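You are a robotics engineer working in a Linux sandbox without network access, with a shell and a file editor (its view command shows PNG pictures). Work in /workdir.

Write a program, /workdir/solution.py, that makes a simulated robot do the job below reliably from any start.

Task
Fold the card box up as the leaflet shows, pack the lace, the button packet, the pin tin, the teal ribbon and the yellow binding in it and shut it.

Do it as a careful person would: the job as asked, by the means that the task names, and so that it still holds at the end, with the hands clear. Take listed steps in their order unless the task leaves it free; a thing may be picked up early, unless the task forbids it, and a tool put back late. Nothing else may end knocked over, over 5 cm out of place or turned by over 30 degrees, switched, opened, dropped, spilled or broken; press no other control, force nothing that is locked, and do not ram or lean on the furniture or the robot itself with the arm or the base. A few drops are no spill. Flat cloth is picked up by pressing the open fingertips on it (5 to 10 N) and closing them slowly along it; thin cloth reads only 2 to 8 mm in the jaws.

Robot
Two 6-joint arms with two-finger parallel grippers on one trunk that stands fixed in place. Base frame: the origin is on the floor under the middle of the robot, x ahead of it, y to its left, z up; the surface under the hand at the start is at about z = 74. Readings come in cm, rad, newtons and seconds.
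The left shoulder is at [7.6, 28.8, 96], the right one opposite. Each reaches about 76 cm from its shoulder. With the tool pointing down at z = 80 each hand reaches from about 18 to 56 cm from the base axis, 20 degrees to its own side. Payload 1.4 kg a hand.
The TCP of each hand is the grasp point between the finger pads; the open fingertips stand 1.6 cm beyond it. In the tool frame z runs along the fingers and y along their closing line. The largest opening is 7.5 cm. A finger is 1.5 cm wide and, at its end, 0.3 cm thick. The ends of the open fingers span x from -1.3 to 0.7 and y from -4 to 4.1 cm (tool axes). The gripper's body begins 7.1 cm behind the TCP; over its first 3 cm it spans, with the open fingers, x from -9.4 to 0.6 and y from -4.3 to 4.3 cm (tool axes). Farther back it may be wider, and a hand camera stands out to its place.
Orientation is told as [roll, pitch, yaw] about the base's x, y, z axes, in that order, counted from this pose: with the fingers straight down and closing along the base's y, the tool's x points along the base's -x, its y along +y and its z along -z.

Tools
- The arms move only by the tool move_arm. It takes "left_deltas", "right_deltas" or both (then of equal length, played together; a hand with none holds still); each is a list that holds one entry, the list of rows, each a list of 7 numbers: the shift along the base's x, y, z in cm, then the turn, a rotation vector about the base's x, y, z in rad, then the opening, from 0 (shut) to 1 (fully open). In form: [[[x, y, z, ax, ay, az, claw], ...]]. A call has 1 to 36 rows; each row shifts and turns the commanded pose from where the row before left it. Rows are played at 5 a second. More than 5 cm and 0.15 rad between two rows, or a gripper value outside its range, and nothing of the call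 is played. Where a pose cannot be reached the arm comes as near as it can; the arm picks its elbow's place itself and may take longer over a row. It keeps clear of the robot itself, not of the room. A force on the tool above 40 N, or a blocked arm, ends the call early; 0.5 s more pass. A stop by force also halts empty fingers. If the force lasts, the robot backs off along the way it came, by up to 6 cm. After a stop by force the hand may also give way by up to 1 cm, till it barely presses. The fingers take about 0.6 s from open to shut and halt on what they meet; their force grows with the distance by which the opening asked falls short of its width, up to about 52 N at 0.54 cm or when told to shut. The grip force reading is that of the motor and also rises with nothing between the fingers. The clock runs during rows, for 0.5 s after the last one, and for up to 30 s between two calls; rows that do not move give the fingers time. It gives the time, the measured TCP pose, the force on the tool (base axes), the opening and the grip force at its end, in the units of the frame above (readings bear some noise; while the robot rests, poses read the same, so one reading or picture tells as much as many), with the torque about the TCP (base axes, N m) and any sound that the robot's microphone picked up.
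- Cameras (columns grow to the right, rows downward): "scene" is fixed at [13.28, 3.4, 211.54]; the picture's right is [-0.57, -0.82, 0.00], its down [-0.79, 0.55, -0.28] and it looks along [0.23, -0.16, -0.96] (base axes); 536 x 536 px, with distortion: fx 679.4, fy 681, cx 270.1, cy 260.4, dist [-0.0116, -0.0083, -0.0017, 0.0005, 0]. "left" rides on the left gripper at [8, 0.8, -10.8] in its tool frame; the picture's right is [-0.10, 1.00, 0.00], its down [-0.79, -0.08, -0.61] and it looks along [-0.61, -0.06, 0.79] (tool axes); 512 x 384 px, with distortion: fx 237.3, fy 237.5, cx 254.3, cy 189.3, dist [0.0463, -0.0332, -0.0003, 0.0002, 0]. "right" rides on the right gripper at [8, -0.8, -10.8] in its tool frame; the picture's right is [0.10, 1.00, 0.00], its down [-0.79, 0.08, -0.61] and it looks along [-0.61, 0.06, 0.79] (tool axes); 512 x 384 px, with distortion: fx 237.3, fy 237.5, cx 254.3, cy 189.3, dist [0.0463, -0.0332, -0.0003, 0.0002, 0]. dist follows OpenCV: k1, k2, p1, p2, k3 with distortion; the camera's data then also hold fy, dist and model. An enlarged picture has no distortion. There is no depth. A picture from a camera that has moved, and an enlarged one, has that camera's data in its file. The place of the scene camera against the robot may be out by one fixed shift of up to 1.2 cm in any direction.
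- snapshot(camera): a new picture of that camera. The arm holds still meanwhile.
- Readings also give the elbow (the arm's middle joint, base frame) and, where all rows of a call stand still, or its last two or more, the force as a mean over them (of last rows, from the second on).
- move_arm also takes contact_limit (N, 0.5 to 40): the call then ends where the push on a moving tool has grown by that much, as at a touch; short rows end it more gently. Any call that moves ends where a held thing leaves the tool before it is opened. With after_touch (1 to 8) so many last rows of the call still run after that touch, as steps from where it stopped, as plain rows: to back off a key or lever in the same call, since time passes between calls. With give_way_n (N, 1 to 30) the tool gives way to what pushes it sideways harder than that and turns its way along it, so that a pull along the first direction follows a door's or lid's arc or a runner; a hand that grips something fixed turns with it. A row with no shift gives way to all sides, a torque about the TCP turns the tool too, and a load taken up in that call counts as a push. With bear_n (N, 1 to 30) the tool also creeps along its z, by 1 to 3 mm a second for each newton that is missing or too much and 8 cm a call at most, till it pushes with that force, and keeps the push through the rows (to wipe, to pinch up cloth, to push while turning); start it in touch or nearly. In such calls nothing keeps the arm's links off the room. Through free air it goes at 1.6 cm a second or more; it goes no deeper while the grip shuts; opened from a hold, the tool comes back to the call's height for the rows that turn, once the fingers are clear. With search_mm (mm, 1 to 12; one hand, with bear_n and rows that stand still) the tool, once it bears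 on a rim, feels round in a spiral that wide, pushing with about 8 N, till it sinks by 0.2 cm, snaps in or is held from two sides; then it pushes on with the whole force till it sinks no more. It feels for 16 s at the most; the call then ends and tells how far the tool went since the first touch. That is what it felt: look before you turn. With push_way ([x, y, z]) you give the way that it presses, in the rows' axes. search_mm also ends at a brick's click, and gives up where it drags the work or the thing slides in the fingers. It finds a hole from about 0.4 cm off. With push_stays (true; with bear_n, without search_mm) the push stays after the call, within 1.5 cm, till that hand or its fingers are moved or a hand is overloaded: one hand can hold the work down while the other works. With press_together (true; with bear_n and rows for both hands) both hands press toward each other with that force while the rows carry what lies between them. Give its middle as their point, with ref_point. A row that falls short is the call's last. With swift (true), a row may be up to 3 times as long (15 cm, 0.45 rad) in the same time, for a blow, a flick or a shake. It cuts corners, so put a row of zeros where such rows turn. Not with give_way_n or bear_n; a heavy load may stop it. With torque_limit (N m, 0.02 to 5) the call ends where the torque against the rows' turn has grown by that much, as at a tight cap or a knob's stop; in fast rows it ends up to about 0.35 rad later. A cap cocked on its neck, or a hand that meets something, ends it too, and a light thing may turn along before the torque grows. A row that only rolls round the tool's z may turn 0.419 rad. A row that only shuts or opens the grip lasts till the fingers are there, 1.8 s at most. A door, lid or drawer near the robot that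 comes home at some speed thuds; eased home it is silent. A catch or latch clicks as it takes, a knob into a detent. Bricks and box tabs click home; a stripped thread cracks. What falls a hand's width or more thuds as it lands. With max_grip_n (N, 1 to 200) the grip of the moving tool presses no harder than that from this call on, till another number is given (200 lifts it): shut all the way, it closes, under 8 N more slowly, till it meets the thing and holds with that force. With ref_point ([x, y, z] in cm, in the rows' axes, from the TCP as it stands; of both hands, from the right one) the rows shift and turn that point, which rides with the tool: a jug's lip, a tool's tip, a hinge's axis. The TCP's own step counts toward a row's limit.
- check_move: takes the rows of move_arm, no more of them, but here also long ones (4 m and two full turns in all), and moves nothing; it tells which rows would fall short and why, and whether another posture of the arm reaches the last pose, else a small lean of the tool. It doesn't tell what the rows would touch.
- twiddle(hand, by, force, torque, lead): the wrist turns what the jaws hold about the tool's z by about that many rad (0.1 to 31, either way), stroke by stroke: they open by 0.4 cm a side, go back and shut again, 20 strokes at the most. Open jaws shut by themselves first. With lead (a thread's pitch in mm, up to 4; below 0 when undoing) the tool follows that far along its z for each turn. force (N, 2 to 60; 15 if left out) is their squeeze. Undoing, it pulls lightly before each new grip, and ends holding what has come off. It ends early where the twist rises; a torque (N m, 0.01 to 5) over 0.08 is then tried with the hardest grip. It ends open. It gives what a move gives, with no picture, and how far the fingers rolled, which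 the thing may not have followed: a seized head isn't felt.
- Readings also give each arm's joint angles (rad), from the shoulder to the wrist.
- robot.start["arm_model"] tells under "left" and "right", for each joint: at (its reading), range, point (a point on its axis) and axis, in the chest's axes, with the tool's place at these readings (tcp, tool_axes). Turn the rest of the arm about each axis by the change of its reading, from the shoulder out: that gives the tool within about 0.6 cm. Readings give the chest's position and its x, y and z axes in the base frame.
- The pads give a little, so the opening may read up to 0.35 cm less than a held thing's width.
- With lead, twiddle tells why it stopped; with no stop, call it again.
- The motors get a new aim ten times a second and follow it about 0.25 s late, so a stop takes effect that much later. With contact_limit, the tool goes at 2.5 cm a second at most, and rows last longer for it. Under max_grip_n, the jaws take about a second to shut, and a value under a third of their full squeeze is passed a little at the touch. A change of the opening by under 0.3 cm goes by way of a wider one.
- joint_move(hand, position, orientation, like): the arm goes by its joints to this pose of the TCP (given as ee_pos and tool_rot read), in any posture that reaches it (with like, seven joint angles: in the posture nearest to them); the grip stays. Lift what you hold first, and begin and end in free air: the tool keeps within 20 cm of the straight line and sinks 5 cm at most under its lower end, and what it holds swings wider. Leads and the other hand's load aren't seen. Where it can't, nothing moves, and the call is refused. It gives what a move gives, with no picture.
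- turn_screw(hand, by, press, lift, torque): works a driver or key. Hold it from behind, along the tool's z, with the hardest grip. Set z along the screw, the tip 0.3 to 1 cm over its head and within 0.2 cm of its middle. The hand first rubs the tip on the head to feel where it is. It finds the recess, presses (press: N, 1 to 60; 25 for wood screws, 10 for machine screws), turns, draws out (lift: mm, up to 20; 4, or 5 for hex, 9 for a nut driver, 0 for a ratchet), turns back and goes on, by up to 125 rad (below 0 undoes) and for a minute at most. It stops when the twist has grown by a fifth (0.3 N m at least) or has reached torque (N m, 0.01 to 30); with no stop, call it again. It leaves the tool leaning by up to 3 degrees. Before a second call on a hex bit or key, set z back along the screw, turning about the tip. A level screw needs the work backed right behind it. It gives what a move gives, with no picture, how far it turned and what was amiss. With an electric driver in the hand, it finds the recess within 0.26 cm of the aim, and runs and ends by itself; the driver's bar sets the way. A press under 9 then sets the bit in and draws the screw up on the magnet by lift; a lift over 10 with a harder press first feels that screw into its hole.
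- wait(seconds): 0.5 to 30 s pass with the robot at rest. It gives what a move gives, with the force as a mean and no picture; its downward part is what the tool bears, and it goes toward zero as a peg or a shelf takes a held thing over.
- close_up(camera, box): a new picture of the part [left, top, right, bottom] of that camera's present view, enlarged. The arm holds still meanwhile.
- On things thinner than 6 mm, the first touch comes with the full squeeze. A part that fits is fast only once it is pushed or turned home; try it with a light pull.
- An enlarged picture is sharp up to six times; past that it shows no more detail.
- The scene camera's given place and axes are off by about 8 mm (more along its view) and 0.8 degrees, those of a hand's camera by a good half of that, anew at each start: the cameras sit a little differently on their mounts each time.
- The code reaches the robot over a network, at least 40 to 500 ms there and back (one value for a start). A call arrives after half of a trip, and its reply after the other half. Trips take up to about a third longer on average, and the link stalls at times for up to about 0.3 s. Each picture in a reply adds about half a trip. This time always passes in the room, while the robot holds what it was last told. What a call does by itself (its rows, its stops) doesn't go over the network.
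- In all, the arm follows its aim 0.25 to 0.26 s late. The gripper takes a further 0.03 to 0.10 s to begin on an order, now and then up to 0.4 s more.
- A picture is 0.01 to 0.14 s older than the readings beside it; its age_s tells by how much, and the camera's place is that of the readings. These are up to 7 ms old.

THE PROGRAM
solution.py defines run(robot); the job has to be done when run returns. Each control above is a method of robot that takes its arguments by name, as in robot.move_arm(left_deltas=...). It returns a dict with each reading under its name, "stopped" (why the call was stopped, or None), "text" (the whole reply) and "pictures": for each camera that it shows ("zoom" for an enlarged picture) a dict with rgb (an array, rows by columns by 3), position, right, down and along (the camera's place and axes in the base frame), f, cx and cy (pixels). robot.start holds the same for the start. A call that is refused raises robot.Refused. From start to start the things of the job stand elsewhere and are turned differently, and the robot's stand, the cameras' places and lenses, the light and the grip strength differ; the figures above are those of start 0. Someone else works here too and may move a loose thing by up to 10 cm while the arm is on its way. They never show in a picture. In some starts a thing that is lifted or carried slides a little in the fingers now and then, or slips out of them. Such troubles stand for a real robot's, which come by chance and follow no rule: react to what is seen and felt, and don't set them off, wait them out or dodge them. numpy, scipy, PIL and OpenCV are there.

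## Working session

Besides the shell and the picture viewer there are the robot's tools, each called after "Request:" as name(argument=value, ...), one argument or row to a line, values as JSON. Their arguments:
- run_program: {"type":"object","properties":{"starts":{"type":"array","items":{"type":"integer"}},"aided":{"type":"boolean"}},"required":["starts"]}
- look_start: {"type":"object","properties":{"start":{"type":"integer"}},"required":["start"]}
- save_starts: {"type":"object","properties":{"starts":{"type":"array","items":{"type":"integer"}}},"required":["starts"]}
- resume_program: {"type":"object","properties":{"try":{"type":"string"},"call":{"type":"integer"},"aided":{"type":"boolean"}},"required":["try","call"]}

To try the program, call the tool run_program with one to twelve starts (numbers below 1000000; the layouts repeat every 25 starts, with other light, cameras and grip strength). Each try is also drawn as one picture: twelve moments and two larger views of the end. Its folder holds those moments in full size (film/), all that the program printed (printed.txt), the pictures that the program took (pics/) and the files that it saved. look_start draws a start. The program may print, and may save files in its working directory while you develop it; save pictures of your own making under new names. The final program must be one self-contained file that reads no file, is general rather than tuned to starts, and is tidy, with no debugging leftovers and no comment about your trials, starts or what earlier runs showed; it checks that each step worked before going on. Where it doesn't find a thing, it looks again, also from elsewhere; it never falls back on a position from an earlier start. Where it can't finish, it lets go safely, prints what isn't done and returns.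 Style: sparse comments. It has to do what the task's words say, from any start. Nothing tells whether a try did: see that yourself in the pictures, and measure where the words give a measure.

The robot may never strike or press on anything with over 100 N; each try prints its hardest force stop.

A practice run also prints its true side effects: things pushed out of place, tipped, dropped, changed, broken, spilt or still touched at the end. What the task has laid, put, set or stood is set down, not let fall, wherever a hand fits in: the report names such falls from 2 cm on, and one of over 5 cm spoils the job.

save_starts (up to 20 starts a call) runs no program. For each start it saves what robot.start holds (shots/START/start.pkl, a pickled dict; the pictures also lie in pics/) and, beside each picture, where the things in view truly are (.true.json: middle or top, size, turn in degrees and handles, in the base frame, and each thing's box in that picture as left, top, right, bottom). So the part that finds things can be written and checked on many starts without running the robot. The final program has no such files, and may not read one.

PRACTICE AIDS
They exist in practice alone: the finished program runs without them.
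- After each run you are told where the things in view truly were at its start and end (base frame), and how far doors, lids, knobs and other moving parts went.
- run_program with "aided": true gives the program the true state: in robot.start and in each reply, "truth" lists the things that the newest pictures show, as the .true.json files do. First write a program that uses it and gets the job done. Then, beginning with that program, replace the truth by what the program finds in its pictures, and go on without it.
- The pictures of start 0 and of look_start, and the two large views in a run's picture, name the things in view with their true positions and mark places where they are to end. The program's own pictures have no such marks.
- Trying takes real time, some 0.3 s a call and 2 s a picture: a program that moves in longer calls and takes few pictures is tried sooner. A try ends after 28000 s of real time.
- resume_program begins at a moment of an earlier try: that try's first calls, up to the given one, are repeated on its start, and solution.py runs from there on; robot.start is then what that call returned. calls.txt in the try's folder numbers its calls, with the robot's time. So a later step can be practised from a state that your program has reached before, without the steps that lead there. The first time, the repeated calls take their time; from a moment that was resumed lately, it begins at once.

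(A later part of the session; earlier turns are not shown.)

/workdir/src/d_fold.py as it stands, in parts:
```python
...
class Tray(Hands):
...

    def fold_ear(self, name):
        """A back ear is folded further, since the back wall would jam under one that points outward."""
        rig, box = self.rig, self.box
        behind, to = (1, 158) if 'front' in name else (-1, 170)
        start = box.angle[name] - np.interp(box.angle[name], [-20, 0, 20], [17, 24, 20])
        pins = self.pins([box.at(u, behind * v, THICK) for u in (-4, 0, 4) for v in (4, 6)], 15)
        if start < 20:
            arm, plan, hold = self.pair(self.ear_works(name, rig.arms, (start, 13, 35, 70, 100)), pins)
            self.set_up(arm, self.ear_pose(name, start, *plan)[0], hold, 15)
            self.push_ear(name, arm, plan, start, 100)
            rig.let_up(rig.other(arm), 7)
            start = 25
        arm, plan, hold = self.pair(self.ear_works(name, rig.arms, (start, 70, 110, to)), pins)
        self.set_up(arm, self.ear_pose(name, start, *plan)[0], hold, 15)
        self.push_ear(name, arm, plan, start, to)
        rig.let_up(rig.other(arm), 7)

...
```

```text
truly, at the start (base frame, cm): card box middle [46.7, -11.4, 74.1], turned -6.0 degrees; lace middle [55.1, 39.9, 74.9], turned -161.0 degrees; card box inside top [46.7, -11.2, 74.3], turned -6.0 degrees; button packet middle [30.8, 16.4, 74.9], turned 57.0 degrees; pin tin middle [36.9, -34.0, 74.9], turned -116.0 degrees; teal ribbon middle [33.4, -44.6, 74.9], turned 108.0 degrees; yellow binding middle [54.9, -37.7, 74.9], turned 74.0 degrees; card box left front ear middle [34.1, -20.8, 74.1], turned to -0.0 degrees (shut 90.0, open 0.0); card box left back ear middle [36.4, 0.3, 74.1], turned to 0.0 degrees (shut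 90.0, open 0.0); card box left side middle [35.2, -10.1, 74.1], turned to 0.0 degrees (shut 90.0, open 0.0); card box wall top middle [45.3, -24.6, 74.1], turned to -0.0 degrees (shut 90.0, open 0.0); card box front wall middle [45.6, -21.9, 74.1], turned to -0.0 degrees (shut 90.0, open 0.0); card box left lid wing middle [38.5, 10.6, 74.1], turned to 0.0 degrees (shut 90.0, open 0.0); card box inner wall middle [45.0, -27.3, 74.1], turned to 0.0 degrees (shut 90.0, open 0.0); card box back wall middle [47.9, -0.9, 74.1], turned to -0.0 degrees (shut 90.0, open 0.0); card box lid middle [49.0, 9.1, 74.1], turned to 0.0 degrees (shut 90.0, open 0.0)
truly, at the end (base frame, cm): card box middle [38.9, -9.5, 74.1], turned 11.0 degrees; card box wall top middle [40.4, -17.3, 79.0], turned to 79.3 degrees (shut 90.0, open 0.0); card box left front ear middle [34.2, -18.4, 76.6], turned to 89.6 degrees (shut 90.0, open 0.0); card box lid flap middle [40.2, -16.4, 77.0], turned to 87.0 degrees (shut 90.0, open 0.0); card box front wall middle [40.4, -17.6, 76.6], turned to 89.5 degrees (shut 90.0, open 0.0); card box inner wall middle [40.3, -16.9, 76.7], turned to 99.7 degrees (shut 90.0, open 0.0); card box lid middle [38.8, -8.8, 78.9], turned to 92.6 degrees (shut 90.0, open 0.0); card box left lid wing middle [30.2, -10.7, 77.1], turned to 87.7 degrees (shut 90.0, open 0.0); card box left side middle [29.9, -11.2, 76.6], turned to 89.2 degrees (shut 90.0, open 0.0); card box right front ear middle [46.5, -16.1, 76.6], turned to 89.6 degrees (shut 90.0, open 0.0); card box right back ear middle [43.9, -0.6, 76.6], turned to 89.7 degrees (shut 90.0, open 0.0); card box back wall middle [37.4, -1.4, 76.6], turned to 87.4 degrees (shut 90.0, open 0.0); card box left back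 ear middle [31.1, -3.0, 76.6], turned to 89.7 degrees (shut 90.0, open 0.0); card box right lid wing middle [47.5, -7.5, 77.1], turned to 87.7 degrees (shut 90.0, open 0.0); card box right side middle [47.9, -7.9, 76.6], turned to 89.2 degrees (shut 90.0, open 0.0)
truly, parts that move: card box left front ear turns from 90 (shut) to 0 (open) degrees: -0 at the start, -1.2 to 155.1 on the way, 89.6 at the end; card box left back ear turns from 90 (shut) to 0 (open) degrees: 0 at the start, -1.2 to 164.8 on the way, 89.7 at the end; card box left side turns from 90 (shut) to 0 (open) degrees: 0 at the start, 0 to 134.8 on the way, 89.2 at the end; card box wall top turns from 90 (shut) to 0 (open) degrees: -0 at the start, -0 to 90.8 on the way, 79.3 at the end; card box front wall turns from 90 (shut) to 0 (open) degrees: -0 at the start, -0 to 92.4 on the way, 89.5 at the end; card box left lid wing turns from 90 (shut) to 0 (open) degrees: 0 at the start, 0 to 164 on the way, 87.7 at the end; card box inner wall turns from 90 (shut) to 0 (open) degrees: 0 at the start, 0 to 110.6 on the way, 99.7 at the end; card box back wall turns from 90 (shut) to 0 (open) degrees: -0 at the start, -1.7 to 90.5 on the way, 87.4 at the end

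start 31: the program ran to its end; ended at 1670 s after 806 calls; force stops 0; side effects: none; picture: runs/109_start31/film.png
truly, at the start (base frame, cm): card box middle [49.2, -11.8, 74.1], turned 12.0 degrees; lace middle [51.3, 34.4, 74.9], turned -86.0 degrees; card box inside top [49.1, -11.7, 74.3], turned 12.0 degrees; button packet middle [71.0, 32.6, 74.9], turned -90.0 degrees; pin tin middle [39.0, -35.6, 74.9], turned 112.0 degrees; teal ribbon middle [61.4, -42.0, 74.9], turned 150.0 degrees; yellow binding middle [65.0, -32.3, 74.9], turned -24.0 degrees; card box left front ear middle [40.1, -24.7, 74.1], turned to -0.0 degrees (shut 90.0, open 0.0); card box left side middle [37.9, -14.2, 74.1], turned to 0.0 degrees (shut 90.0, open 0.0); card box front wall middle [51.4, -22.2, 74.1], turned to -0.0 degrees (shut 90.0, open 0.0); card box wall top middle [51.9, -24.9, 74.1], turned to -0.0 degrees (shut 90.0, open 0.0); card box inner wall middle [52.5, -27.5, 74.1], turned to 0.0 degrees (shut 90.0, open 0.0); card box left back ear middle [35.7, -3.9, 74.1], turned to 0.0 degrees (shut 90.0, open 0.0); card box back wall middle [47.0, -1.5, 74.1], turned to -0.0 degrees (shut 90.0, open 0.0); card box right front ear middle [62.7, -19.9, 74.1], turned to -0.0 degrees (shut 90.0, open 0.0); card box right side middle [60.5, -9.4, 74.1], turned to 0.0 degrees (shut 90.0, open 0.0)
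truly, at the end (base frame, cm): card box middle [38.7, -9.1, 74.1], turned 10.0 degrees; card box inside top [38.7, -9.0, 74.3], turned 10.0 degrees; card box back wall middle [37.2, -1.0, 76.6], turned to 87.4 degrees (shut 90.0, open 0.0); card box right back ear middle [43.7, -0.2, 76.6], turned to 89.6 degrees (shut 90.0, open 0.0); card box wall top middle [40.1, -16.8, 79.0], turned to 80.0 degrees (shut 90.0, open 0.0); card box left front ear middle [34.0, -18.0, 76.6], turned to 89.6 degrees (shut 90.0, open 0.0); card box left back ear middle [30.9, -2.6, 76.6], turned to 89.6 degrees (shut 90.0, open 0.0); card box lid flap middle [40.0, -16.0, 77.0], turned to 87.1 degrees (shut 90.0, open 0.0); card box front wall middle [40.2, -17.2, 76.6], turned to 89.5 degrees (shut 90.0, open 0.0); card box inner wall middle [40.1, -16.5, 76.7], turned to 99.0 degrees (shut 90.0, open 0.0); card box lid middle [38.6, -8.4, 79.0], turned to 92.5 degrees (shut 90.0, open 0.0); card box left lid wing middle [30.0, -10.3, 77.1], turned to 87.7 degrees (shut 90.0, open 0.0); card box left side middle [29.7, -10.8, 76.6], turned to 89.2 degrees (shut 90.0, open 0.0); card box right lid wing middle [47.3, -7.1, 77.1], turned to 87.7 degrees (shut 90.0, open 0.0); card box right side middle [47.7, -7.5, 76.6], turned to 89.2 degrees (shut 90.0, open 0.0)
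truly, parts that move: card box left front ear turns from 90 (shut) to 0 (open) degrees: -0 at the start, -16.3 to 156.1 on the way, 89.6 at the end; card box left side turns from 90 (shut) to 0 (open) degrees: 0 at the start, -0.2 to 142.5 on the way, 89.2 at the end; card box front wall turns from 90 (shut) to 0 (open) degrees: -0 at the start, -0 to 91.9 on the way, 89.5 at the end; card box wall top turns from 90 (shut) to 0 (open) degrees: -0 at the start, -0 to 97.3 on the way, 80 at the end; card box inner wall turns from 90 (shut) to 0 (open) degrees: 0 at the start, 0 to 109.8 on the way, 99 at the end; card box left back ear turns from 90 (shut) to 0 (open) degrees: 0 at the start, -3.3 to 156.6 on the way, 89.6 at the end; card box back wall turns from 90 (shut) to 0 (open) degrees: -0 at the start, -1.7 to 90.5 on the way, 87.4 at the end; card box right front ear turns from 90 (shut) to 0 (open) degrees: -0 at the start, -30.6 to 156.6 on the way, 89.6 at the end

start 37: the program ran to its end; ended at 1609 s after 827 calls; force stops 0; side effects: none; picture: runs/109_start37/film.png
truly, at the start (base frame, cm): card box middle [51.4, -14.7, 74.1], turned -3.0 degrees; lace middle [45.9, 29.1, 74.9], turned 97.0 degrees; card box inside top [51.4, -14.6, 74.3], turned -3.0 degrees; button packet middle [33.4, 4.1, 74.9], turned 147.0 degrees; pin tin middle [52.1, -43.4, 74.9], turned 110.0 degrees; teal ribbon middle [40.4, -39.4, 74.9], turned 43.0 degrees; yellow binding middle [33.6, -17.5, 74.9], turned 154.0 degrees; card box left front ear middle [39.3, -24.9, 74.1], turned to -0.0 degrees (shut 90.0, open 0.0); card box left back ear middle [40.3, -3.7, 74.1], turned to 0.0 degrees (shut 90.0, open 0.0); card box left side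 middle [39.8, -14.2, 74.1], turned to 0.0 degrees (shut 90.0, open 0.0); card box left lid wing middle [41.8, 6.7, 74.1], turned to 0.0 degrees (shut 90.0, open 0.0); card box wall top middle [50.8, -28.0, 74.1], turned to -0.0 degrees (shut 90.0, open 0.0); card box front wall middle [50.9, -25.3, 74.1], turned to -0.0 degrees (shut 90.0, open 0.0); card box inner wall middle [50.6, -30.7, 74.1], turned to 0.0 degrees (shut 90.0, open 0.0); card box back wall middle [51.9, -4.2, 74.1], turned to -0.0 degrees (shut 90.0, open 0.0); card box lid middle [52.3, 5.9, 74.1], turned to 0.0 degrees (shut 90.0, open 0.0)
truly, at the end (base frame, cm): card box middle [39.3, -7.5, 74.1], turned 11.0 degrees; card box inside top [39.3, -7.4, 74.3], turned 11.0 degrees; card box wall top middle [40.8, -15.2, 79.0], turned to 82.7 degrees (shut 90.0, open 0.0); card box left front ear middle [34.6, -16.4, 76.6], turned to 89.6 degrees (shut 90.0, open 0.0); card box lid flap middle [40.6, -14.4, 77.0], turned to 87.0 degrees (shut 90.0, open 0.0); card box front wall middle [40.8, -15.6, 76.6], turned to 89.4 degrees (shut 90.0, open 0.0); card box inner wall middle [40.7, -14.9, 76.7], turned to 96.4 degrees (shut 90.0, open 0.0); card box lid middle [39.2, -6.8, 78.9], turned to 92.6 degrees (shut 90.0, open 0.0); card box left lid wing middle [30.6, -8.8, 77.1], turned to 87.7 degrees (shut 90.0, open 0.0); card box left side middle [30.3, -9.3, 76.6], turned to 89.2 degrees (shut 90.0, open 0.0); card box back wall middle [37.7, 0.6, 76.6], turned to 87.4 degrees (shut 90.0, open 0.0); card box left back ear middle [31.4, -1.0, 76.6], turned to 89.5 degrees (shut 90.0, open 0.0); card box right back ear middle [44.2, 1.4, 76.6], turned to 89.5 degrees (shut 90.0, open 0.0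); card box right lid wing middle [47.8, -5.5, 77.1], turned to 87.7 degrees (shut 90.0, open 0.0); card box right side middle [48.3, -5.8, 76.6], turned to 89.2 degrees (shut 90.0, open 0.0)
truly, parts that move: card box left front ear turns from 90 (shut) to 0 (open) degrees: -0 at the start, -47.7 to 160.4 on the way, 89.6 at the end; card box left back ear turns from 90 (shut) to 0 (open) degrees: 0 at the start, -47.7 to 165.6 on the way, 89.5 at the end; card box left side turns from 90 (shut) to 0 (open) degrees: 0 at the start, -0.1 to 152.3 on the way, 89.2 at the end; card box left lid wing turns from 90 (shut) to 0 (open) degrees: 0 at the start, 0 to 165.5 on the way, 87.7 at the end; card box wall top turns from 90 (shut) to 0 (open) degrees: -0 at the start, -0 to 98.4 on the way, 82.7 at the end; card box front wall turns from 90 (shut) to 0 (open) degrees: -0 at the start, -0 to 90.7 on the way, 89.4 at the end; card box inner wall turns from 90 (shut) to 0 (open) degrees: 0 at the start, 0 to 106.8 on the way, 96.4 at the end; card box back wall turns from 90 (shut) to 0 (open) degrees: -0 at the start, -1.4 to 90.5 on the way, 87.4 at the end

start 38: the program ran to its end; ended at 1491 s after 845 calls; force stops 0; side effects: none; picture: runs/109_start38/film.png
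truly, at the start (base frame, cm): card box middle [47.3, -4.8, 74.1], turned -23.0 degrees; lace middle [52.2, 38.5, 74.9], turned 70.0 degrees; card box inside top [47.4, -4.7, 74.3], turned -23.0 degrees; button packet middle [40.4, 28.5, 74.9], turned -7.0 degrees; pin tin middle [57.5, -28.9, 74.9], turned -21.0 degrees; teal ribbon middle [36.6, -44.4, 74.9], turned 10.0 degrees; yellow binding middle [56.0, -39.7, 74.9], turned 148.0 degrees; card box left side middle [36.6, -0.4, 74.1], turned to 0.0 degrees (shut 90.0, open 0.0); card box left back ear middle [40.7, 9.3, 74.1], turned to 0.0 degrees (shut 90.0, open 0.0); card box left front ear middle [32.5, -10.3, 74.1], turned to -0.0 degrees (shut 90.0, open 0.0); card box left lid wing middle [45.6, 18.5, 74.1], turned to 0.0 degrees (shut 90.0, open 0.0); card box back wall middle [51.3, 4.9, 74.1], turned to -0.0 degrees (shut 90.0, open 0.0); card box front wall middle [43.2, -14.6, 74.1], turned to -0.0 degrees (shut 90.0, open 0.0); card box wall top middle [42.2, -17.1, 74.1], turned to -0.0 degrees (shut 90.0, open 0.0); card box inner wall middle [41.2, -19.6, 74.1], turned to 0.0 degrees (shut 90.0, open 0.0); card box lid middle [55.2, 14.2, 74.1], turned to 0.0 degrees (shut 90.0, open 0.0)
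truly, at the end (base frame, cm): card box middle [40.1, -10.0, 74.1], turned 11.0 degrees; card box inside top [40.1, -9.9, 74.3], turned 11.0 degrees; card box wall top middle [41.7, -17.7, 79.0], turned to 78.8 degrees (shut 90.0, open 0.0); card box left front ear middle [35.5, -19.0, 76.6], turned to 89.6 degrees (shut 90.0, open 0.0); card box lid flap middle [41.5, -16.9, 76.9], turned to 86.8 degrees (shut 90.0, open 0.0); card box inner wall middle [41.6, -17.4, 76.7], turned to 100.2 degrees (shut 90.0, open 0.0); card box front wall middle [41.7, -18.1, 76.6], turned to 89.5 degrees (shut 90.0, open 0.0); card box lid middle [40.0, -9.3, 78.9], turned to 92.8 degrees (shut 90.0, open 0.0); card box left lid wing middle [31.4, -11.4, 77.1], turned to 87.7 degrees (shut 90.0, open 0.0); card box left side middle [31.1, -11.9, 76.6], turned to 89.2 degrees (shut 90.0, open 0.0); card box back wall middle [38.5, -1.9, 76.6], turned to 87.4 degrees (shut 90.0, open 0.0); card box left back ear middle [32.2, -3.6, 76.6], turned to 89.7 degrees (shut 90.0, open 0.0); card box right lid wing middle [48.6, -7.9, 77.1], turned to 87.7 degrees (shut 90.0, open 0.0); card box right side middle [49.1, -8.2, 76.6], turned to 89.2 degrees (shut 90.0, open 0.0)
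truly, parts that move: card box left side turns from 90 (shut) to 0 (open) degrees: 0 at the start, 0 to 149.4 on the way, 89.2 at the end; card box left back ear turns from 90 (shut) to 0 (open) degrees: 0 at the start, -17.8 to 172 on the way, 89.7 at the end; card box left front ear turns from 90 (shut) to 0 (open) degrees: -0 at the start, -36.8 to 164.1 on the way, 89.6 at the end; card box left lid wing turns from 90 (shut) to 0 (open) degrees: 0 at the start, 0 to 164.4 on the way, 87.7 at the end; card box back wall turns from 90 (shut) to 0 (open) degrees: -0 at the start, -1.5 to 90.6 on the way, 87.4 at the end; card box front wall turns from 90 (shut) to 0 (open) degrees: -0 at the start, -0 to 92.4 on the way, 89.5 at the end; card box wall top turns from 90 (shut) to 0 (open) degrees: -0 at the start, -0 to 80.5 on the way, 78.8 at the end; card box inner wall turns from 90 (shut) to 0 (open) degrees: 0 at the start, 0 to 111.2 on the way, 100.2 at the end

start 40: the program ran to its end; ended at 1410 s after 815 calls; force stops 0; side effects: none; picture: runs/109_start40/film.png
truly, at the start (base frame, cm): card box middle [46.5, -19.2, 74.1], turned -4.0 degrees; lace middle [47.1, 41.0, 74.9], turned -78.0 degrees; card box inside top [46.5, -19.0, 74.3], turned -4.0 degrees; button packet middle [40.2, 21.8, 74.9], turned -125.0 degrees; pin tin middle [54.1, -46.4, 74.9], turned -77.0 degrees; teal ribbon middle [39.2, -42.4, 74.9], turned 58.0 degrees; yellow binding middle [48.6, -56.6, 74.9], turned 16.0 degrees; card box left front ear middle [34.3, -29.1, 74.1], turned to -0.0 degrees (shut 90.0, open 0.0); card box left lid wing middle [37.4, 2.4, 74.1], turned to 0.0 degrees (shut 90.0, open 0.0); card box wall top middle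 [45.6, -32.5, 74.1], turned to -0.0 degrees (shut 90.0, open 0.0); card box front wall middle [45.8, -29.7, 74.1], turned to -0.0 degrees (shut 90.0, open 0.0); card box inner wall middle [45.4, -35.1, 74.1], turned to 0.0 degrees (shut 90.0, open 0.0); card box left side middle [35.0, -18.4, 74.1], turned to 0.0 degrees (shut 90.0, open 0.0); card box left back ear middle [35.7, -7.9, 74.1], turned to 0.0 degrees (shut 90.0, open 0.0); card box lid middle [47.9, 1.4, 74.1], turned to 0.0 degrees (shut 90.0, open 0.0); card box right front ear middle [57.3, -30.7, 74.1], turned to -0.0 degrees (shut 90.0, open 0.0)
truly, at the end (base frame, cm): card box middle [39.2, -7.2, 74.1], turned 10.0 degrees; card box inside top [39.2, -7.0, 74.3], turned 10.0 degrees; card box wall top middle [40.5, -14.9, 79.0], turned to 80.6 degrees (shut 90.0, open 0.0); card box front wall middle [40.6, -15.2, 76.6], turned to 89.5 degrees (shut 90.0, open 0.0); card box left front ear middle [34.4, -15.9, 76.6], turned to 89.6 degrees (shut 90.0, open 0.0); card box lid flap middle [40.4, -14.1, 77.0], turned to 87.2 degrees (shut 90.0, open 0.0); card box inner wall middle [40.5, -14.5, 76.7], turned to 98.4 degrees (shut 90.0, open 0.0); card box back wall middle [37.9, 1.0, 76.6], turned to 87.6 degrees (shut 90.0, open 0.0); card box left back ear middle [31.5, -0.5, 76.6], turned to 89.4 degrees (shut 90.0, open 0.0); card box lid middle [39.1, -6.5, 78.9], turned to 92.4 degrees (shut 90.0, open 0.0); card box left lid wing middle [30.5, -8.3, 77.1], turned to 87.7 degrees (shut 90.0, open 0.0); card box left side middle [30.2, -8.7, 76.6], turned to 89.2 degrees (shut 90.0, open 0.0); card box right lid wing middle [47.8, -5.3, 77.1], turned to 87.7 degrees (shut 90.0, open 0.0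); card box right side middle [48.3, -5.7, 76.6], turned to 89.2 degrees (shut 90.0, open 0.0); leaflet middle [75.7, -21.1, 87.3], turned -98.0 degrees
truly, parts that move: card box left front ear turns from 90 (shut) to 0 (open) degrees: -0 at the start, -55 to 161.7 on the way, 89.6 at the end; card box left lid wing turns from 90 (shut) to 0 (open) degrees: 0 at the start, 0 to 165.2 on the way, 87.7 at the end; card box wall top turns from 90 (shut) to 0 (open) degrees: -0 at the start, -0 to 97 on the way, 80.6 at the end; card box front wall turns from 90 (shut) to 0 (open) degrees: -0 at the start, -0 to 91.3 on the way, 89.5 at the end; card box inner wall turns from 90 (shut) to 0 (open) degrees: 0 at the start, 0 to 108.6 on the way, 98.4 at the end; card box left side turns from 90 (shut) to 0 (open) degrees: 0 at the start, -0.1 to 154.8 on the way, 89.2 at the end; card box left back ear turns from 90 (shut) to 0 (open) degrees: 0 at the start, -54.9 to 168.5 on the way, 89.4 at the end; card box lid turns from 90 (shut) to 0 (open) degrees: 0 at the start, -2.1 to 92.4 on the way, 92.4 at the end

start 43: the program ran to its end; ended at 1591 s after 670 calls; force stops 0; side effects: none; picture: runs/109_start43/film.png
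truly, at the start (base frame, cm): card box middle [46.3, -6.9, 74.1], turned 25.0 degrees; lace middle [45.1, 38.0, 74.9], turned 41.0 degrees; card box inside top [46.3, -6.8, 74.3], turned 25.0 degrees; button packet middle [55.5, 38.1, 74.9], turned 107.0 degrees; pin tin middle [57.8, -28.9, 74.9], turned -31.0 degrees; teal ribbon middle [70.9, -30.5, 74.9], turned 124.0 degrees; yellow binding middle [38.1, -33.3, 74.9], turned 146.0 degrees; card box left lid wing middle [27.9, 7.6, 74.1], turned to 0.0 degrees (shut 90.0, open 0.0); card box lid middle [37.6, 11.8, 74.1], turned to 0.0 degrees (shut 90.0, open 0.0); card box lid flap middle [33.6, 20.5, 74.1], turned to 0.0 degrees (shut 90.0, open 0.0); card box back wall middle [41.9, 2.6, 74.1], turned to -0.0 degrees (shut 90.0, open 0.0); card box left back ear middle [31.4, -2.3, 74.1], turned to 0.0 degrees (shut 90.0, open 0.0); card box right lid wing middle [47.1, 16.5, 74.1], turned to 0.0 degrees (shut 90.0, open 0.0); card box right back ear middle [52.4, 7.5, 74.1], turned to 0.0 degrees (shut 90.0, open 0.0); card box left side middle [35.8, -11.8, 74.1], turned to 0.0 degrees (shut 90.0, open 0.0); card box right side middle [56.8, -2.1, 74.1], turned to 0.0 degrees (shut 90.0, open 0.0)
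truly, at the end (base frame, cm): card box middle [38.7, -9.3, 74.1], turned 11.0 degrees; lace middle [45.1, 38.0, 74.9], turned 41.0 degrees; card box inside top [38.7, -9.1, 74.3], turned 11.0 degrees; button packet middle [55.5, 38.1, 74.9], turned 107.0 degrees; pin tin middle [57.8, -28.9, 74.9], turned -31.0 degrees; teal ribbon middle [70.9, -30.5, 74.9], turned 124.0 degrees; yellow binding middle [37.1, -38.7, 74.9], turned 138.0 degrees; card box lid flap middle [34.0, 15.5, 86.9], turned to 56.1 degrees (shut 90.0, open 0.0); card box right lid wing middle [44.1, 10.0, 82.5], turned to 84.4 degrees (shut 90.0, open 0.0); card box lid middle [35.2, 9.1, 80.8], turned to 0.1 degrees (shut 90.0, open 0.0); card box wall top middle [40.2, -17.0, 79.0], turned to 79.3 degrees (shut 90.0, open 0.0); card box left lid wing middle [26.7, 6.7, 82.5], turned to 85.8 degrees (shut 90.0, open 0.0); card box front wall middle [40.3, -17.3, 76.6], turned to 89.5 degrees (shut 90.0, open 0.0); card box inner wall middle [40.1, -16.6, 76.7], turned to 99.7 degrees (shut 90.0, open 0.0); card box left side middle [29.7, -11.0, 76.6], turned to 89.1 degrees (shut 90.0, open 0.0); card box right front ear middle [46.4, -15.8, 76.6], turned to 89.6 degrees (shut 90.0, open 0.0)
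truly, parts that move: card box left lid wing turns from 90 (shut) to 0 (open) degrees: 0 at the start, 0 to 163.6 on the way, 85.8 at the end; card box lid turns from 90 (shut) to 0 (open) degrees: 0 at the start, -1.9 to 19 on the way, 0.1 at the end; card box lid flap turns from 90 (shut) to 0 (open) degrees: 0 at the start, -16.8 to 109.8 on the way, 56.1 at the end; card box back wall turns from 90 (shut) to 0 (open) degrees: -0 at the start, -1.6 to 90.5 on the way, 32.3 at the end; card box left back ear turns from 90 (shut) to 0 (open) degrees: 0 at the start, -23.1 to 162.7 on the way, 89.4 at the end; card box right lid wing turns from 90 (shut) to 0 (open) degrees: 0 at the start, 0 to 161.3 on the way, 84.4 at the end; card box right back ear turns from 90 (shut) to 0 (open) degrees: 0 at the start, -29.5 to 168.5 on the way, 91.1 at the end; card box left side turns from 90 (shut) to 0 (open) degrees: 0 at the start, 0 to 152.4 on the way, 89.1 at the end
Not done: pack lace does not succeed

start 44: the program ran to its end; ended at 1499 s after 796 calls; force stops 0; side effects: none; picture: runs/109_start44/film.png
truly, at the start (base frame, cm): card box middle [52.6, -19.3, 74.1], turned -19.0 degrees; lace middle [52.9, 23.4, 74.9], turned 62.0 degrees; card box inside top [52.7, -19.2, 74.3], turned -19.0 degrees; button packet middle [68.8, 23.3, 74.9], turned 103.0 degrees; pin tin middle [71.1, -26.8, 74.9], turned 170.0 degrees; teal ribbon middle [39.3, -40.9, 74.9], turned 177.0 degrees; yellow binding middle [64.1, -45.7, 74.9], turned -142.0 degrees; card box left front ear middle [38.3, -25.8, 74.1], turned to -0.0 degrees (shut 90.0, open 0.0); card box left side middle [41.7, -15.6, 74.1], turned to 0.0 degrees (shut 90.0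, open 0.0); card box front wall middle [49.3, -29.4, 74.1], turned to -0.0 degrees (shut 90.0, open 0.0); card box wall top middle [48.4, -32.0, 74.1], turned to -0.0 degrees (shut 90.0, open 0.0); card box inner wall middle [47.5, -34.5, 74.1], turned to 0.0 degrees (shut 90.0, open 0.0); card box left back ear middle [45.1, -5.7, 74.1], turned to 0.0 degrees (shut 90.0, open 0.0); card box back wall middle [56.0, -9.3, 74.1], turned to -0.0 degrees (shut 90.0, open 0.0); card box right front ear middle [60.1, -33.2, 74.1], turned to -0.0 degrees (shut 90.0, open 0.0); card box right side middle [63.6, -23.0, 74.1], turned to 0.0 degrees (shut 90.0, open 0.0)
truly, at the end (base frame, cm): card box middle [40.7, -8.3, 74.1], turned 13.0 degrees; card box inside top [40.6, -8.2, 74.3], turned 13.0 degrees; card box back wall middle [38.8, -0.3, 76.6], turned to 87.4 degrees (shut 90.0, open 0.0); card box wall top middle [42.5, -16.0, 79.0], turned to 80.4 degrees (shut 90.0, open 0.0); card box left back ear middle [32.5, -2.2, 76.6], turned to 89.6 degrees (shut 90.0, open 0.0); card box left front ear middle [36.4, -17.4, 76.6], turned to 89.6 degrees (shut 90.0, open 0.0); card box right back ear middle [45.2, 0.8, 76.6], turned to 89.6 degrees (shut 90.0, open 0.0); card box lid flap middle [42.3, -15.2, 76.9], turned to 86.7 degrees (shut 90.0, open 0.0); card box front wall middle [42.5, -16.3, 76.6], turned to 89.5 degrees (shut 90.0, open 0.0); card box inner wall middle [42.4, -15.6, 76.7], turned to 98.6 degrees (shut 90.0, open 0.0); card box lid middle [40.5, -7.6, 78.9], turned to 92.9 degrees (shut 90.0, open 0.0); card box left lid wing middle [32.0, -9.9, 77.1], turned to 87.7 degrees (shut 90.0, open 0.0); card box left side middle [31.7, -10.4, 76.6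], turned to 89.2 degrees (shut 90.0, open 0.0); card box right front ear middle [48.6, -14.5, 76.6], turned to 89.6 degrees (shut 90.0, open 0.0); card box right lid wing middle [49.1, -5.9, 77.1], turned to 87.7 degrees (shut 90.0, open 0.0); card box right side middle [49.6, -6.2, 76.6], turned to 89.2 degrees (shut 90.0, open 0.0)
truly, parts that move: card box left front ear turns from 90 (shut) to 0 (open) degrees: -0 at the start, -44.8 to 162 on the way, 89.6 at the end; card box left side turns from 90 (shut) to 0 (open) degrees: 0 at the start, -1.6 to 151.6 on the way, 89.2 at the end; card box front wall turns from 90 (shut) to 0 (open) degrees: -0 at the start, -0 to 91 on the way, 89.5 at the end; card box wall top turns from 90 (shut) to 0 (open) degrees: -0 at the start, -0 to 98.4 on the way, 80.4 at the end; card box inner wall turns from 90 (shut) to 0 (open) degrees: 0 at the start, 0 to 110.5 on the way, 98.6 at the end; card box left back ear turns from 90 (shut) to 0 (open) degrees: 0 at the start, -44.8 to 162.4 on the way, 89.6 at the end; card box back wall turns from 90 (shut) to 0 (open) degrees: -0 at the start, -0.8 to 90.5 on the way, 87.4 at the end; card box right front ear turns from 90 (shut) to 0 (open) degrees: -0 at the start, -23.6 to 154.9 on the way, 89.6 at the end

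start 58: the program ran to its end; ended at 2484 s after 1128 calls; force stops 1, the hardest at 40 N; side effects: none; picture: runs/109_start58/film.png
truly, at the start (base frame, cm): card box middle [51.1, 7.8, 74.1], turned 7.0 degrees; lace middle [51.8, 53.5, 74.9], turned -110.0 degrees; card box inside top [51.1, 8.0, 74.3], turned 7.0 degrees; button packet middle [64.3, 50.9, 74.9], turned -59.0 degrees; pin tin middle [44.9, -18.5, 74.9], turned 89.0 degrees; teal ribbon middle [62.5, -16.9, 74.9], turned -15.0 degrees; yellow binding middle [56.0, -24.5, 74.9], turned 96.0 degrees; card box left lid wing middle [38.0, 27.3, 74.1], turned to 0.0 degrees (shut 90.0, open 0.0); card box left back ear middle [38.4, 16.8, 74.1], turned to 0.0 degrees (shut 90.0, open 0.0); card box lid middle [48.5, 28.3, 74.1], turned to 0.0 degrees (shut 90.0, open 0.0); card box back wall middle [49.8, 18.3, 74.1], turned to -0.0 degrees (shut 90.0, open 0.0); card box left side middle [39.7, 6.4, 74.1], turned to 0.0 degrees (shut 90.0, open 0.0); card box lid flap middle [47.3, 37.8, 74.1], turned to 0.0 degrees (shut 90.0, open 0.0); card box right lid wing middle [58.9, 29.9, 74.1], turned to 0.0 degrees (shut 90.0, open 0.0); card box right back ear middle [61.3, 19.7, 74.1], turned to 0.0 degrees (shut 90.0, open 0.0); card box left front ear middle [41.0, -4.3, 74.1], turned to -0.0 degrees (shut 90.0, open 0.0)
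truly, at the end (base frame, cm): card box middle [39.6, -9.3, 74.1], turned 7.0 degrees; card box inside top [39.6, -9.1, 74.3], turned 7.0 degrees; card box wall top middle [40.6, -17.1, 79.0], turned to 80.9 degrees (shut 90.0, open 0.0); card box left front ear middle [34.4, -17.9, 76.6], turned to 89.6 degrees (shut 90.0, open 0.0); card box lid flap middle [40.5, -16.3, 76.9], turned to 86.9 degrees (shut 90.0, open 0.0); card box front wall middle [40.7, -17.4, 76.6], turned to 89.5 degrees (shut 90.0, open 0.0); card box inner wall middle [40.6, -16.7, 76.7], turned to 98.2 degrees (shut 90.0, open 0.0); card box lid middle [39.5, -8.6, 78.9], turned to 92.7 degrees (shut 90.0, open 0.0); card box left lid wing middle [30.9, -10.0, 77.1], turned to 87.7 degrees (shut 90.0, open 0.0); card box left side middle [30.5, -10.5, 76.6], turned to 89.2 degrees (shut 90.0, open 0.0); card box back wall middle [38.5, -1.1, 76.6], turned to 87.4 degrees (shut 90.0, open 0.0); card box left back ear middle [32.2, -2.4, 76.6], turned to 89.6 degrees (shut 90.0, open 0.0); card box right back ear middle [45.0, -0.7, 76.6], turned to 89.6 degrees (shut 90.0, open 0.0); card box right lid wing middle [48.3, -7.8, 77.1], turned to 87.7 degrees (shut 90.0, open 0.0); card box right side middle [48.7, -8.1, 76.6], turned to 89.2 degrees (shut 90.0, open 0.0)
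truly, parts that move: card box left lid wing turns from 90 (shut) to 0 (open) degrees: 0 at the start, 0 to 164.5 on the way, 87.7 at the end; card box left back ear turns from 90 (shut) to 0 (open) degrees: 0 at the start, -3.4 to 158.3 on the way, 89.6 at the end; card box lid turns from 90 (shut) to 0 (open) degrees: 0 at the start, -2.4 to 92.7 on the way, 92.7 at the end; card box back wall turns from 90 (shut) to 0 (open) degrees: -0 at the start, -1.4 to 90.5 on the way, 87.4 at the end; card box left side turns from 90 (shut) to 0 (open) degrees: 0 at the start, -1.3 to 142.6 on the way, 89.2 at the end; card box lid flap turns from 90 (shut) to 0 (open) degrees: 0 at the start, -19.2 to 110 on the way, 86.9 at the end; card box right lid wing turns from 90 (shut) to 0 (open) degrees: 0 at the start, 0 to 160.9 on the way, 87.7 at the end; card box right back ear turns from 90 (shut) to 0 (open) degrees: 0 at the start, -18.8 to 167.6 on the way, 89.6 at the end

start 64: the program ran to its end; ended at 1595 s after 821 calls; force stops 0; side effects: none; picture: runs/109_start64/film.png
truly, at the start (base frame, cm): card box middle [40.1, -4.6, 74.1], turned 10.0 degrees; lace middle [35.9, 34.5, 74.9], turned 166.0 degrees; card box inside top [40.1, -4.4, 74.3], turned 10.0 degrees; button packet middle [62.3, 33.9, 74.9], turned -16.0 degrees; pin tin middle [60.5, -25.9, 74.9], turned -12.0 degrees; teal ribbon middle [42.0, -30.7, 74.9], turned 151.0 degrees; yellow binding middle [49.5, -43.3, 74.9], turned 73.0 degrees; card box left lid wing middle [26.0, 14.1, 74.1], turned to 0.0 degrees (shut 90.0, open 0.0); card box lid middle [36.4, 15.7, 74.1], turned to 0.0 degrees (shut 90.0, open 0.0); card box left back ear middle [26.9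, 3.7, 74.1], turned to 0.0 degrees (shut 90.0, open 0.0); card box back wall middle [38.2, 5.8, 74.1], turned to -0.0 degrees (shut 90.0, open 0.0); card box lid flap middle [34.7, 25.2, 74.1], turned to 0.0 degrees (shut 90.0, open 0.0); card box right lid wing middle [46.8, 17.9, 74.1], turned to 0.0 degrees (shut 90.0, open 0.0); card box left side middle [28.7, -6.6, 74.1], turned to 0.0 degrees (shut 90.0, open 0.0); card box right back ear middle [49.6, 7.8, 74.1], turned to 0.0 degrees (shut 90.0, open 0.0); card box right side middle [51.5, -2.5, 74.1], turned to 0.0 degrees (shut 90.0, open 0.0)
truly, at the end (base frame, cm): card box middle [38.7, -7.7, 74.1], turned 11.0 degrees; card box inside top [38.7, -7.6, 74.3], turned 11.0 degrees; card box wall top middle [40.3, -15.4, 79.0], turned to 81.1 degrees (shut 90.0, open 0.0); card box back wall middle [37.1, 0.4, 76.6], turned to 87.4 degrees (shut 90.0, open 0.0); card box left front ear middle [34.1, -16.6, 76.6], turned to 89.6 degrees (shut 90.0, open 0.0); card box lid flap middle [40.1, -14.6, 77.1], turned to 87.2 degrees (shut 90.0, open 0.0); card box front wall middle [40.3, -15.7, 76.6], turned to 89.5 degrees (shut 90.0, open 0.0); card box inner wall middle [40.2, -15.0, 76.7], turned to 98.0 degrees (shut 90.0, open 0.0); card box left back ear middle [30.8, -1.3, 76.6], turned to 89.6 degrees (shut 90.0, open 0.0); card box lid middle [38.6, -7.0, 79.0], turned to 92.4 degrees (shut 90.0, open 0.0); card box left lid wing middle [30.0, -9.1, 77.1], turned to 87.7 degrees (shut 90.0, open 0.0); card box left side middle [29.7, -9.5, 76.6], turned to 89.2 degrees (shut 90.0, open 0.0); card box right lid wing middle [47.3, -5.6, 77.1], turned to 87.7 degrees (shut 90.0, open 0.0); card box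 right side middle [47.7, -5.9, 76.6], turned to 89.2 degrees (shut 90.0, open 0.0); leaflet middle [78.5, -5.6, 87.3], turned -96.0 degrees
truly, parts that move: card box left lid wing turns from 90 (shut) to 0 (open) degrees: 0 at the start, 0 to 162.3 on the way, 87.7 at the end; card box lid turns from 90 (shut) to 0 (open) degrees: 0 at the start, -1.8 to 92.4 on the way, 92.4 at the end; card box left back ear turns from 90 (shut) to 0 (open) degrees: 0 at the start, -58.9 to 167.9 on the way, 89.6 at the end; card box back wall turns from 90 (shut) to 0 (open) degrees: -0 at the start, -1.6 to 90.5 on the way, 87.4 at the end; card box lid flap turns from 90 (shut) to 0 (open) degrees: 0 at the start, -18.5 to 109.2 on the way, 87.2 at the end; card box right lid wing turns from 90 (shut) to 0 (open) degrees: 0 at the start, 0 to 161 on the way, 87.7 at the end; card box left side turns from 90 (shut) to 0 (open) degrees: 0 at the start, 0 to 156 on the way, 89.2 at the end; card box right back ear turns from 90 (shut) to 0 (open) degrees: 0 at the start, -18.5 to 169.1 on the way, 89.6 at the end
```

```bash
cd /workdir; cat dev/sum.sh; for d in runs/109_*; do echo "#### $d"; grep "==\|TROUBLE\|GIVEN\|DONE\|NOTE.*stopped" $d/log.txt | sed 's/ | call.*//; s/^== //; s/fold_ear //; s/NOTE .*stopped in/STOP/; s/(the readings.*//; s/; the comm.*//' | tr '\n' ';' | cut -c1-1300; echo; done
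```

```text
#!/bin/bash
# compact view of a run: marks, notes, troubles
for d in /workdir/runs/$1*; do echo "#### $(basename $d)"; grep '^==\|NOTE\|TROUBLE\|GIVEN\|DONE\|adrift\|refused\|not seen\|lost' $d/log.txt | sed 's/ | call / @/; s/ cpu[0-9]*//; s/out of reach, approached as far as the arm can//' | cut -c1-${2:-125} | awk '/^== (found|cleared|slid)/{printf "%s; ", $2; next} {print}'; done
#### runs/109_start25
found;cleared lace;cleared teal ribbon;slid;slid;slid;calibrated;wall far wall;wall near wall;move box;far back ear;near back ear;near front ear;far front ear;raise_front front;stand_wall far wall;roll_front front;move box;raise_back back;fold_wing near wing;fold_wing far wing;fold_flap flap;pack lace;pack button packet;pack button packet;pack pin tin;pack teal ribbon;pack yellow binding;spread_walls walls;shut lid;DONE;

#### runs/109_start26
found;cleared button packet;cleared teal ribbon;slid;slid;calibrated;wall far wall;wall near wall;far back ear;near back ear;near front ear;far front ear;raise_front front;stand_wall near wall;stand_wall far wall;roll_front front;move box;near back ear;raise_back back;fold_wing near wing;fold_wing far wing;fold_flap flap;pack lace;pack button packet;pack pin tin;STOP row 10 (right hand): the force on the tool passed its limit at 40 N ;pack pin tin;pack pin tin;pack pin tin;STOP row 10 (right hand): the force on the tool passed its limit at 40 N ;pack pin tin;pack pin tin;STOP row 10 (right hand): the force on the tool passed its limit at 40 N ;pack pin tin;GIVEN UP pack pin tin does not succeed;

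#### runs/109_start27
found;cleared button packet;cleared pin tin;slid;calibrated;wall far wall;wall near wall;far back ear;near back ear;stand_wall near wall;near front ear;stand_wall near wall;far front ear;raise_front front;stand_wall near wall;stand_wall near wall;stand_wall far wall;stand_wall near wall;roll_front front;STOP row 4 (right hand): the held thing left the tool;roll_front front;move box;roll_front front;move box;near back ear;raise_back back;fold_wing near wing;fold_wing far wing;fold_flap flap;pack lace;pack button packet;pack pin tin;pack teal ribbon;pack yellow binding;pack yellow binding;spread_walls walls;shut lid;DONE;

#### runs/109_start31
found;slid;slid;cleared pin tin;calibrated;wall far wall;wall near wall;far back ear;near back ear;stand_wall near wall;near front ear;stand_wall near wall;far front ear;raise_front front;stand_wall near wall;stand_wall far wall;roll_front front;move box;raise_back back;fold_wing near wing;fold_wing far wing;fold_flap flap;pack lace;pack button packet;pack button packet;pack pin tin;pack teal ribbon;pack yellow binding;spread_walls walls;shut lid;DONE;

#### runs/109_start37
found;cleared lace;cleared button packet;cleared yellow binding;slid;slid;calibrated;wall far wall;wall near wall;move box;far back ear;near back ear;near front ear;far front ear;raise_front front;stand_wall far wall;roll_front front;move box;raise_back back;fold_wing near wing;fold_wing far wing;fold_flap flap;pack lace;pack button packet;pack pin tin;pack teal ribbon;pack yellow binding;spread_walls walls;shut lid;DONE;

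#### runs/109_start38
found;cleared button packet;cleared pin tin;slid;slid;calibrated;wall far wall;wall near wall;far back ear;near back ear;near front ear;far front ear;raise_front front;stand_wall near wall;stand_wall far wall;roll_front front;roll_front front;move box;near back ear;raise_back back;fold_wing near wing;fold_wing far wing;fold_flap flap;pack lace;pack button packet;pack pin tin;pack teal ribbon;pack yellow binding;spread_walls walls;shut lid;DONE;

#### runs/109_start40
found;cleared button packet;cleared button packet;slid;slid;calibrated;wall far wall;wall near wall;move box;far back ear;near back ear;near front ear;far front ear;raise_front front;stand_wall far wall;roll_front front;move box;raise_back back;fold_wing near wing;fold_wing far wing;fold_flap flap;pack lace;pack button packet;pack pin tin;pack teal ribbon;pack yellow binding;spread_walls walls;shut lid;DONE;

#### runs/109_start41
found;cleared pin tin;cleared yellow binding;slid;slid;calibrated;wall far wall;wall far wall;wall near wall;TROUBLE the hands cannot both reach the box;far back ear;move box;far back ear;near back ear;near front ear;far front ear;raise_front front;stand_wall far wall;roll_front front;move box;raise_back back;fold_wing near wing;fold_wing far wing;fold_flap flap;pack lace;pack button packet;pack pin tin;pack teal ribbon;pack yellow binding;spread_walls walls;shut lid;DONE;

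#### runs/109_start43
found;cleared yellow binding;slid;slid;slid;slid;calibrated;wall far wall;wall near wall;far back ear;near back ear;near front ear;far front ear;raise_front front;stand_wall far wall;roll_front front;move box;raise_back back;fold_wing near wing;fold_wing far wing;fold_flap flap;pack lace;pack lace;pack lace;pack lace;pack lace;pack lace;pack lace;GIVEN UP pack lace does not succeed;

#### runs/109_start44
found;cleared lace;slid;slid;calibrated;wall far wall;wall near wall;move box;far back ear;near back ear;near front ear;far front ear;STOP row 2 (left hand): the held thing left the tool;raise_front front;stand_wall far wall;roll_front front;move box;raise_back back;fold_wing near wing;fold_wing far wing;fold_flap flap;pack lace;pack button packet;pack button packet;pack pin tin;pack teal ribbon;pack yellow binding;spread_walls walls;shut lid;DONE;

#### runs/109_start58
found;cleared pin tin;cleared pin tin;cleared pin tin;cleared pin tin;cleared pin tin;cleared yellow binding;STOP row 1 (right hand): the force on the tool passed its limit at 40 N ;cleared pin tin;slid;cleared teal ribbon;slid;calibrated;wall far wall;wall near wall;far back ear;near back ear;near front ear;far front ear;raise_front front;stand_wall near wall;stand_wall near wall;stand_wall far wall;roll_front front;move box;raise_back back;raise_back back;fold_wing near wing;fold_wing far wing;fold_flap flap;pack lace;pack button packet;pack pin tin;pack teal ribbon;pack yellow binding;spread_walls walls;shut lid;DONE;

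#### runs/109_start64
found;cleared teal ribbon;slid;calibrated;wall far wall;wall near wall;far back ear;near back ear;near front ear;far front ear;raise_front front;stand_wall far wall;STOP row 1 (right hand): the held thing left the tool;roll_front front;roll_front front;move box;raise_back back;fold_wing near wing;fold_wing far wing;fold_flap flap;pack lace;pack button packet;pack button packet;pack pin tin;pack teal ribbon;pack yellow binding;spread_walls walls;shut lid;DONE;
```

```bash
cd /workdir && awk '/== pack button/{f=1} f' runs/109_start26/log.txt | cut -c1-170 | sed 's/ nW.*//' | head -70; echo; awk '/== fold_flap/{f=1} f' runs/109_start43/log.txt | cut -c1-170 | sed 's/ nW.*//' | head -50
```

```text
== pack button packet | call 679 t1397 cpu92 (39.4 -9.2 13)
   seen pin tin [0.13 0.66] 
   look22 mis 0.00 off [-0.6  0.3] -0.6 
== pack pin tin | call 687 t1413 cpu94 (39.4 -9.2 13)
   seen pin tin [1.   0.36] 
NOTE ['stopped in row 10 (right hand): the force on the tool passed its limit at 40 N (the readings are from after the stop); the commanded pose is now the measured one']
adrift right [0.56 0.17 1.05] [ 0.13 -0.52 -0.4  -0.74  0.03  0.05]
adrift left [0.05 0.03 0.09] [-0.1   0.14 -0.37  0.27 -0.03 -0.05]
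   look23 mis 0.00 off [-0.63  0.3 ] -0.5 
== pack pin tin | call 705 t1444 cpu95 (39.4 -9.2 13)
   seen pin tin [0.86 0.24] 
   look24 mis 0.00 off [-0.6  0.3] -0.6 
== pack pin tin | call 720 t1476 cpu97 (39.4 -9.2 13)
   seen pin tin [0.89 0.32] 
   look25 mis 0.00 off [-0.6  0.3] -0.6 
== pack pin tin | call 735 t1505 cpu98 (39.4 -9.2 13)
   seen pin tin [0.86 0.18] 
NOTE ['stopped in row 10 (right hand): the force on the tool passed its limit at 40 N (the readings are from after the stop); the commanded pose is now the measured one']
adrift right [0.52 0.05 0.98] [ 0.03 -0.56 -0.19 -0.86  0.02 -0.04]
adrift left [ 0.04 -0.07  0.01] [ 0.13  0.24 -0.3   0.13  0.11  0.12]
   look26 mis 0.00 off [-0.6  0.3] -0.6 
== pack pin tin | call 753 t1536 cpu100 (39.4 -9.2 13)
   seen pin tin [1.   0.34] 
   look27 mis 0.00 off [-0.63  0.3 ] -0.6 
== pack pin tin | call 768 t1566 cpu101 (39.4 -9.2 13)
   seen pin tin [0.92 0.3 ] 
NOTE ['stopped in row 10 (right hand): the force on the tool passed its limit at 40 N (the readings are from after the stop); the commanded pose is now the measured one']
adrift right [ 0.4  -0.02  0.82] [-0.05 -0.56 -0.17 -0.48 -0.05 -0.04]
adrift left [0.01 0.01 0.01] [-0.03  0.13 -0.18  0.17 -0.04 -0.06]
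   look28 mis 0.00 off [-0.58  0.3 ] -0.6 
== pack pin tin | call 786 t1598 cpu103 (39.4 -9.2 13)
GIVEN UP pack pin tin does not succeed

== fold_flap flap | call 611 t1458 cpu91 (38.7 -9.3 11)
   not seen
   look17 mis 0.01 off [0.42 1.05] 0.9 
== pack lace | call 619 t1477 cpu92 (38.7 -9.3 11)
   not seen
   look18 mis 0.01 off [0.42 1.05] 0.9 
== pack lace | call 627 t1497 cpu94 (38.7 -9.3 11)
   not seen
   look19 mis 0.00 off [0.42 1.05] 0.9 
== pack lace | call 635 t1515 cpu95 (38.7 -9.3 11)
   not seen
   look20 mis 0.01 off [0.42 1.  ] 0.9 
== pack lace | call 643 t1533 cpu96 (38.7 -9.3 11)
   not seen
   look21 mis 0.00 off [0.45 1.05] 1.0 
== pack lace | call 651 t1549 cpu98 (38.7 -9.3 11)
   not seen
   look22 mis 0.00 off [0.45 1.05] 1.0 
== pack lace | call 660 t1569 cpu100 (38.7 -9.3 11)
   not seen
   look23 mis 0.00 off [0.42 1.05] 0.9 
== pack lace | call 669 t1587 cpu101 (38.7 -9.3 11)
GIVEN UP pack lace does not succeed
```

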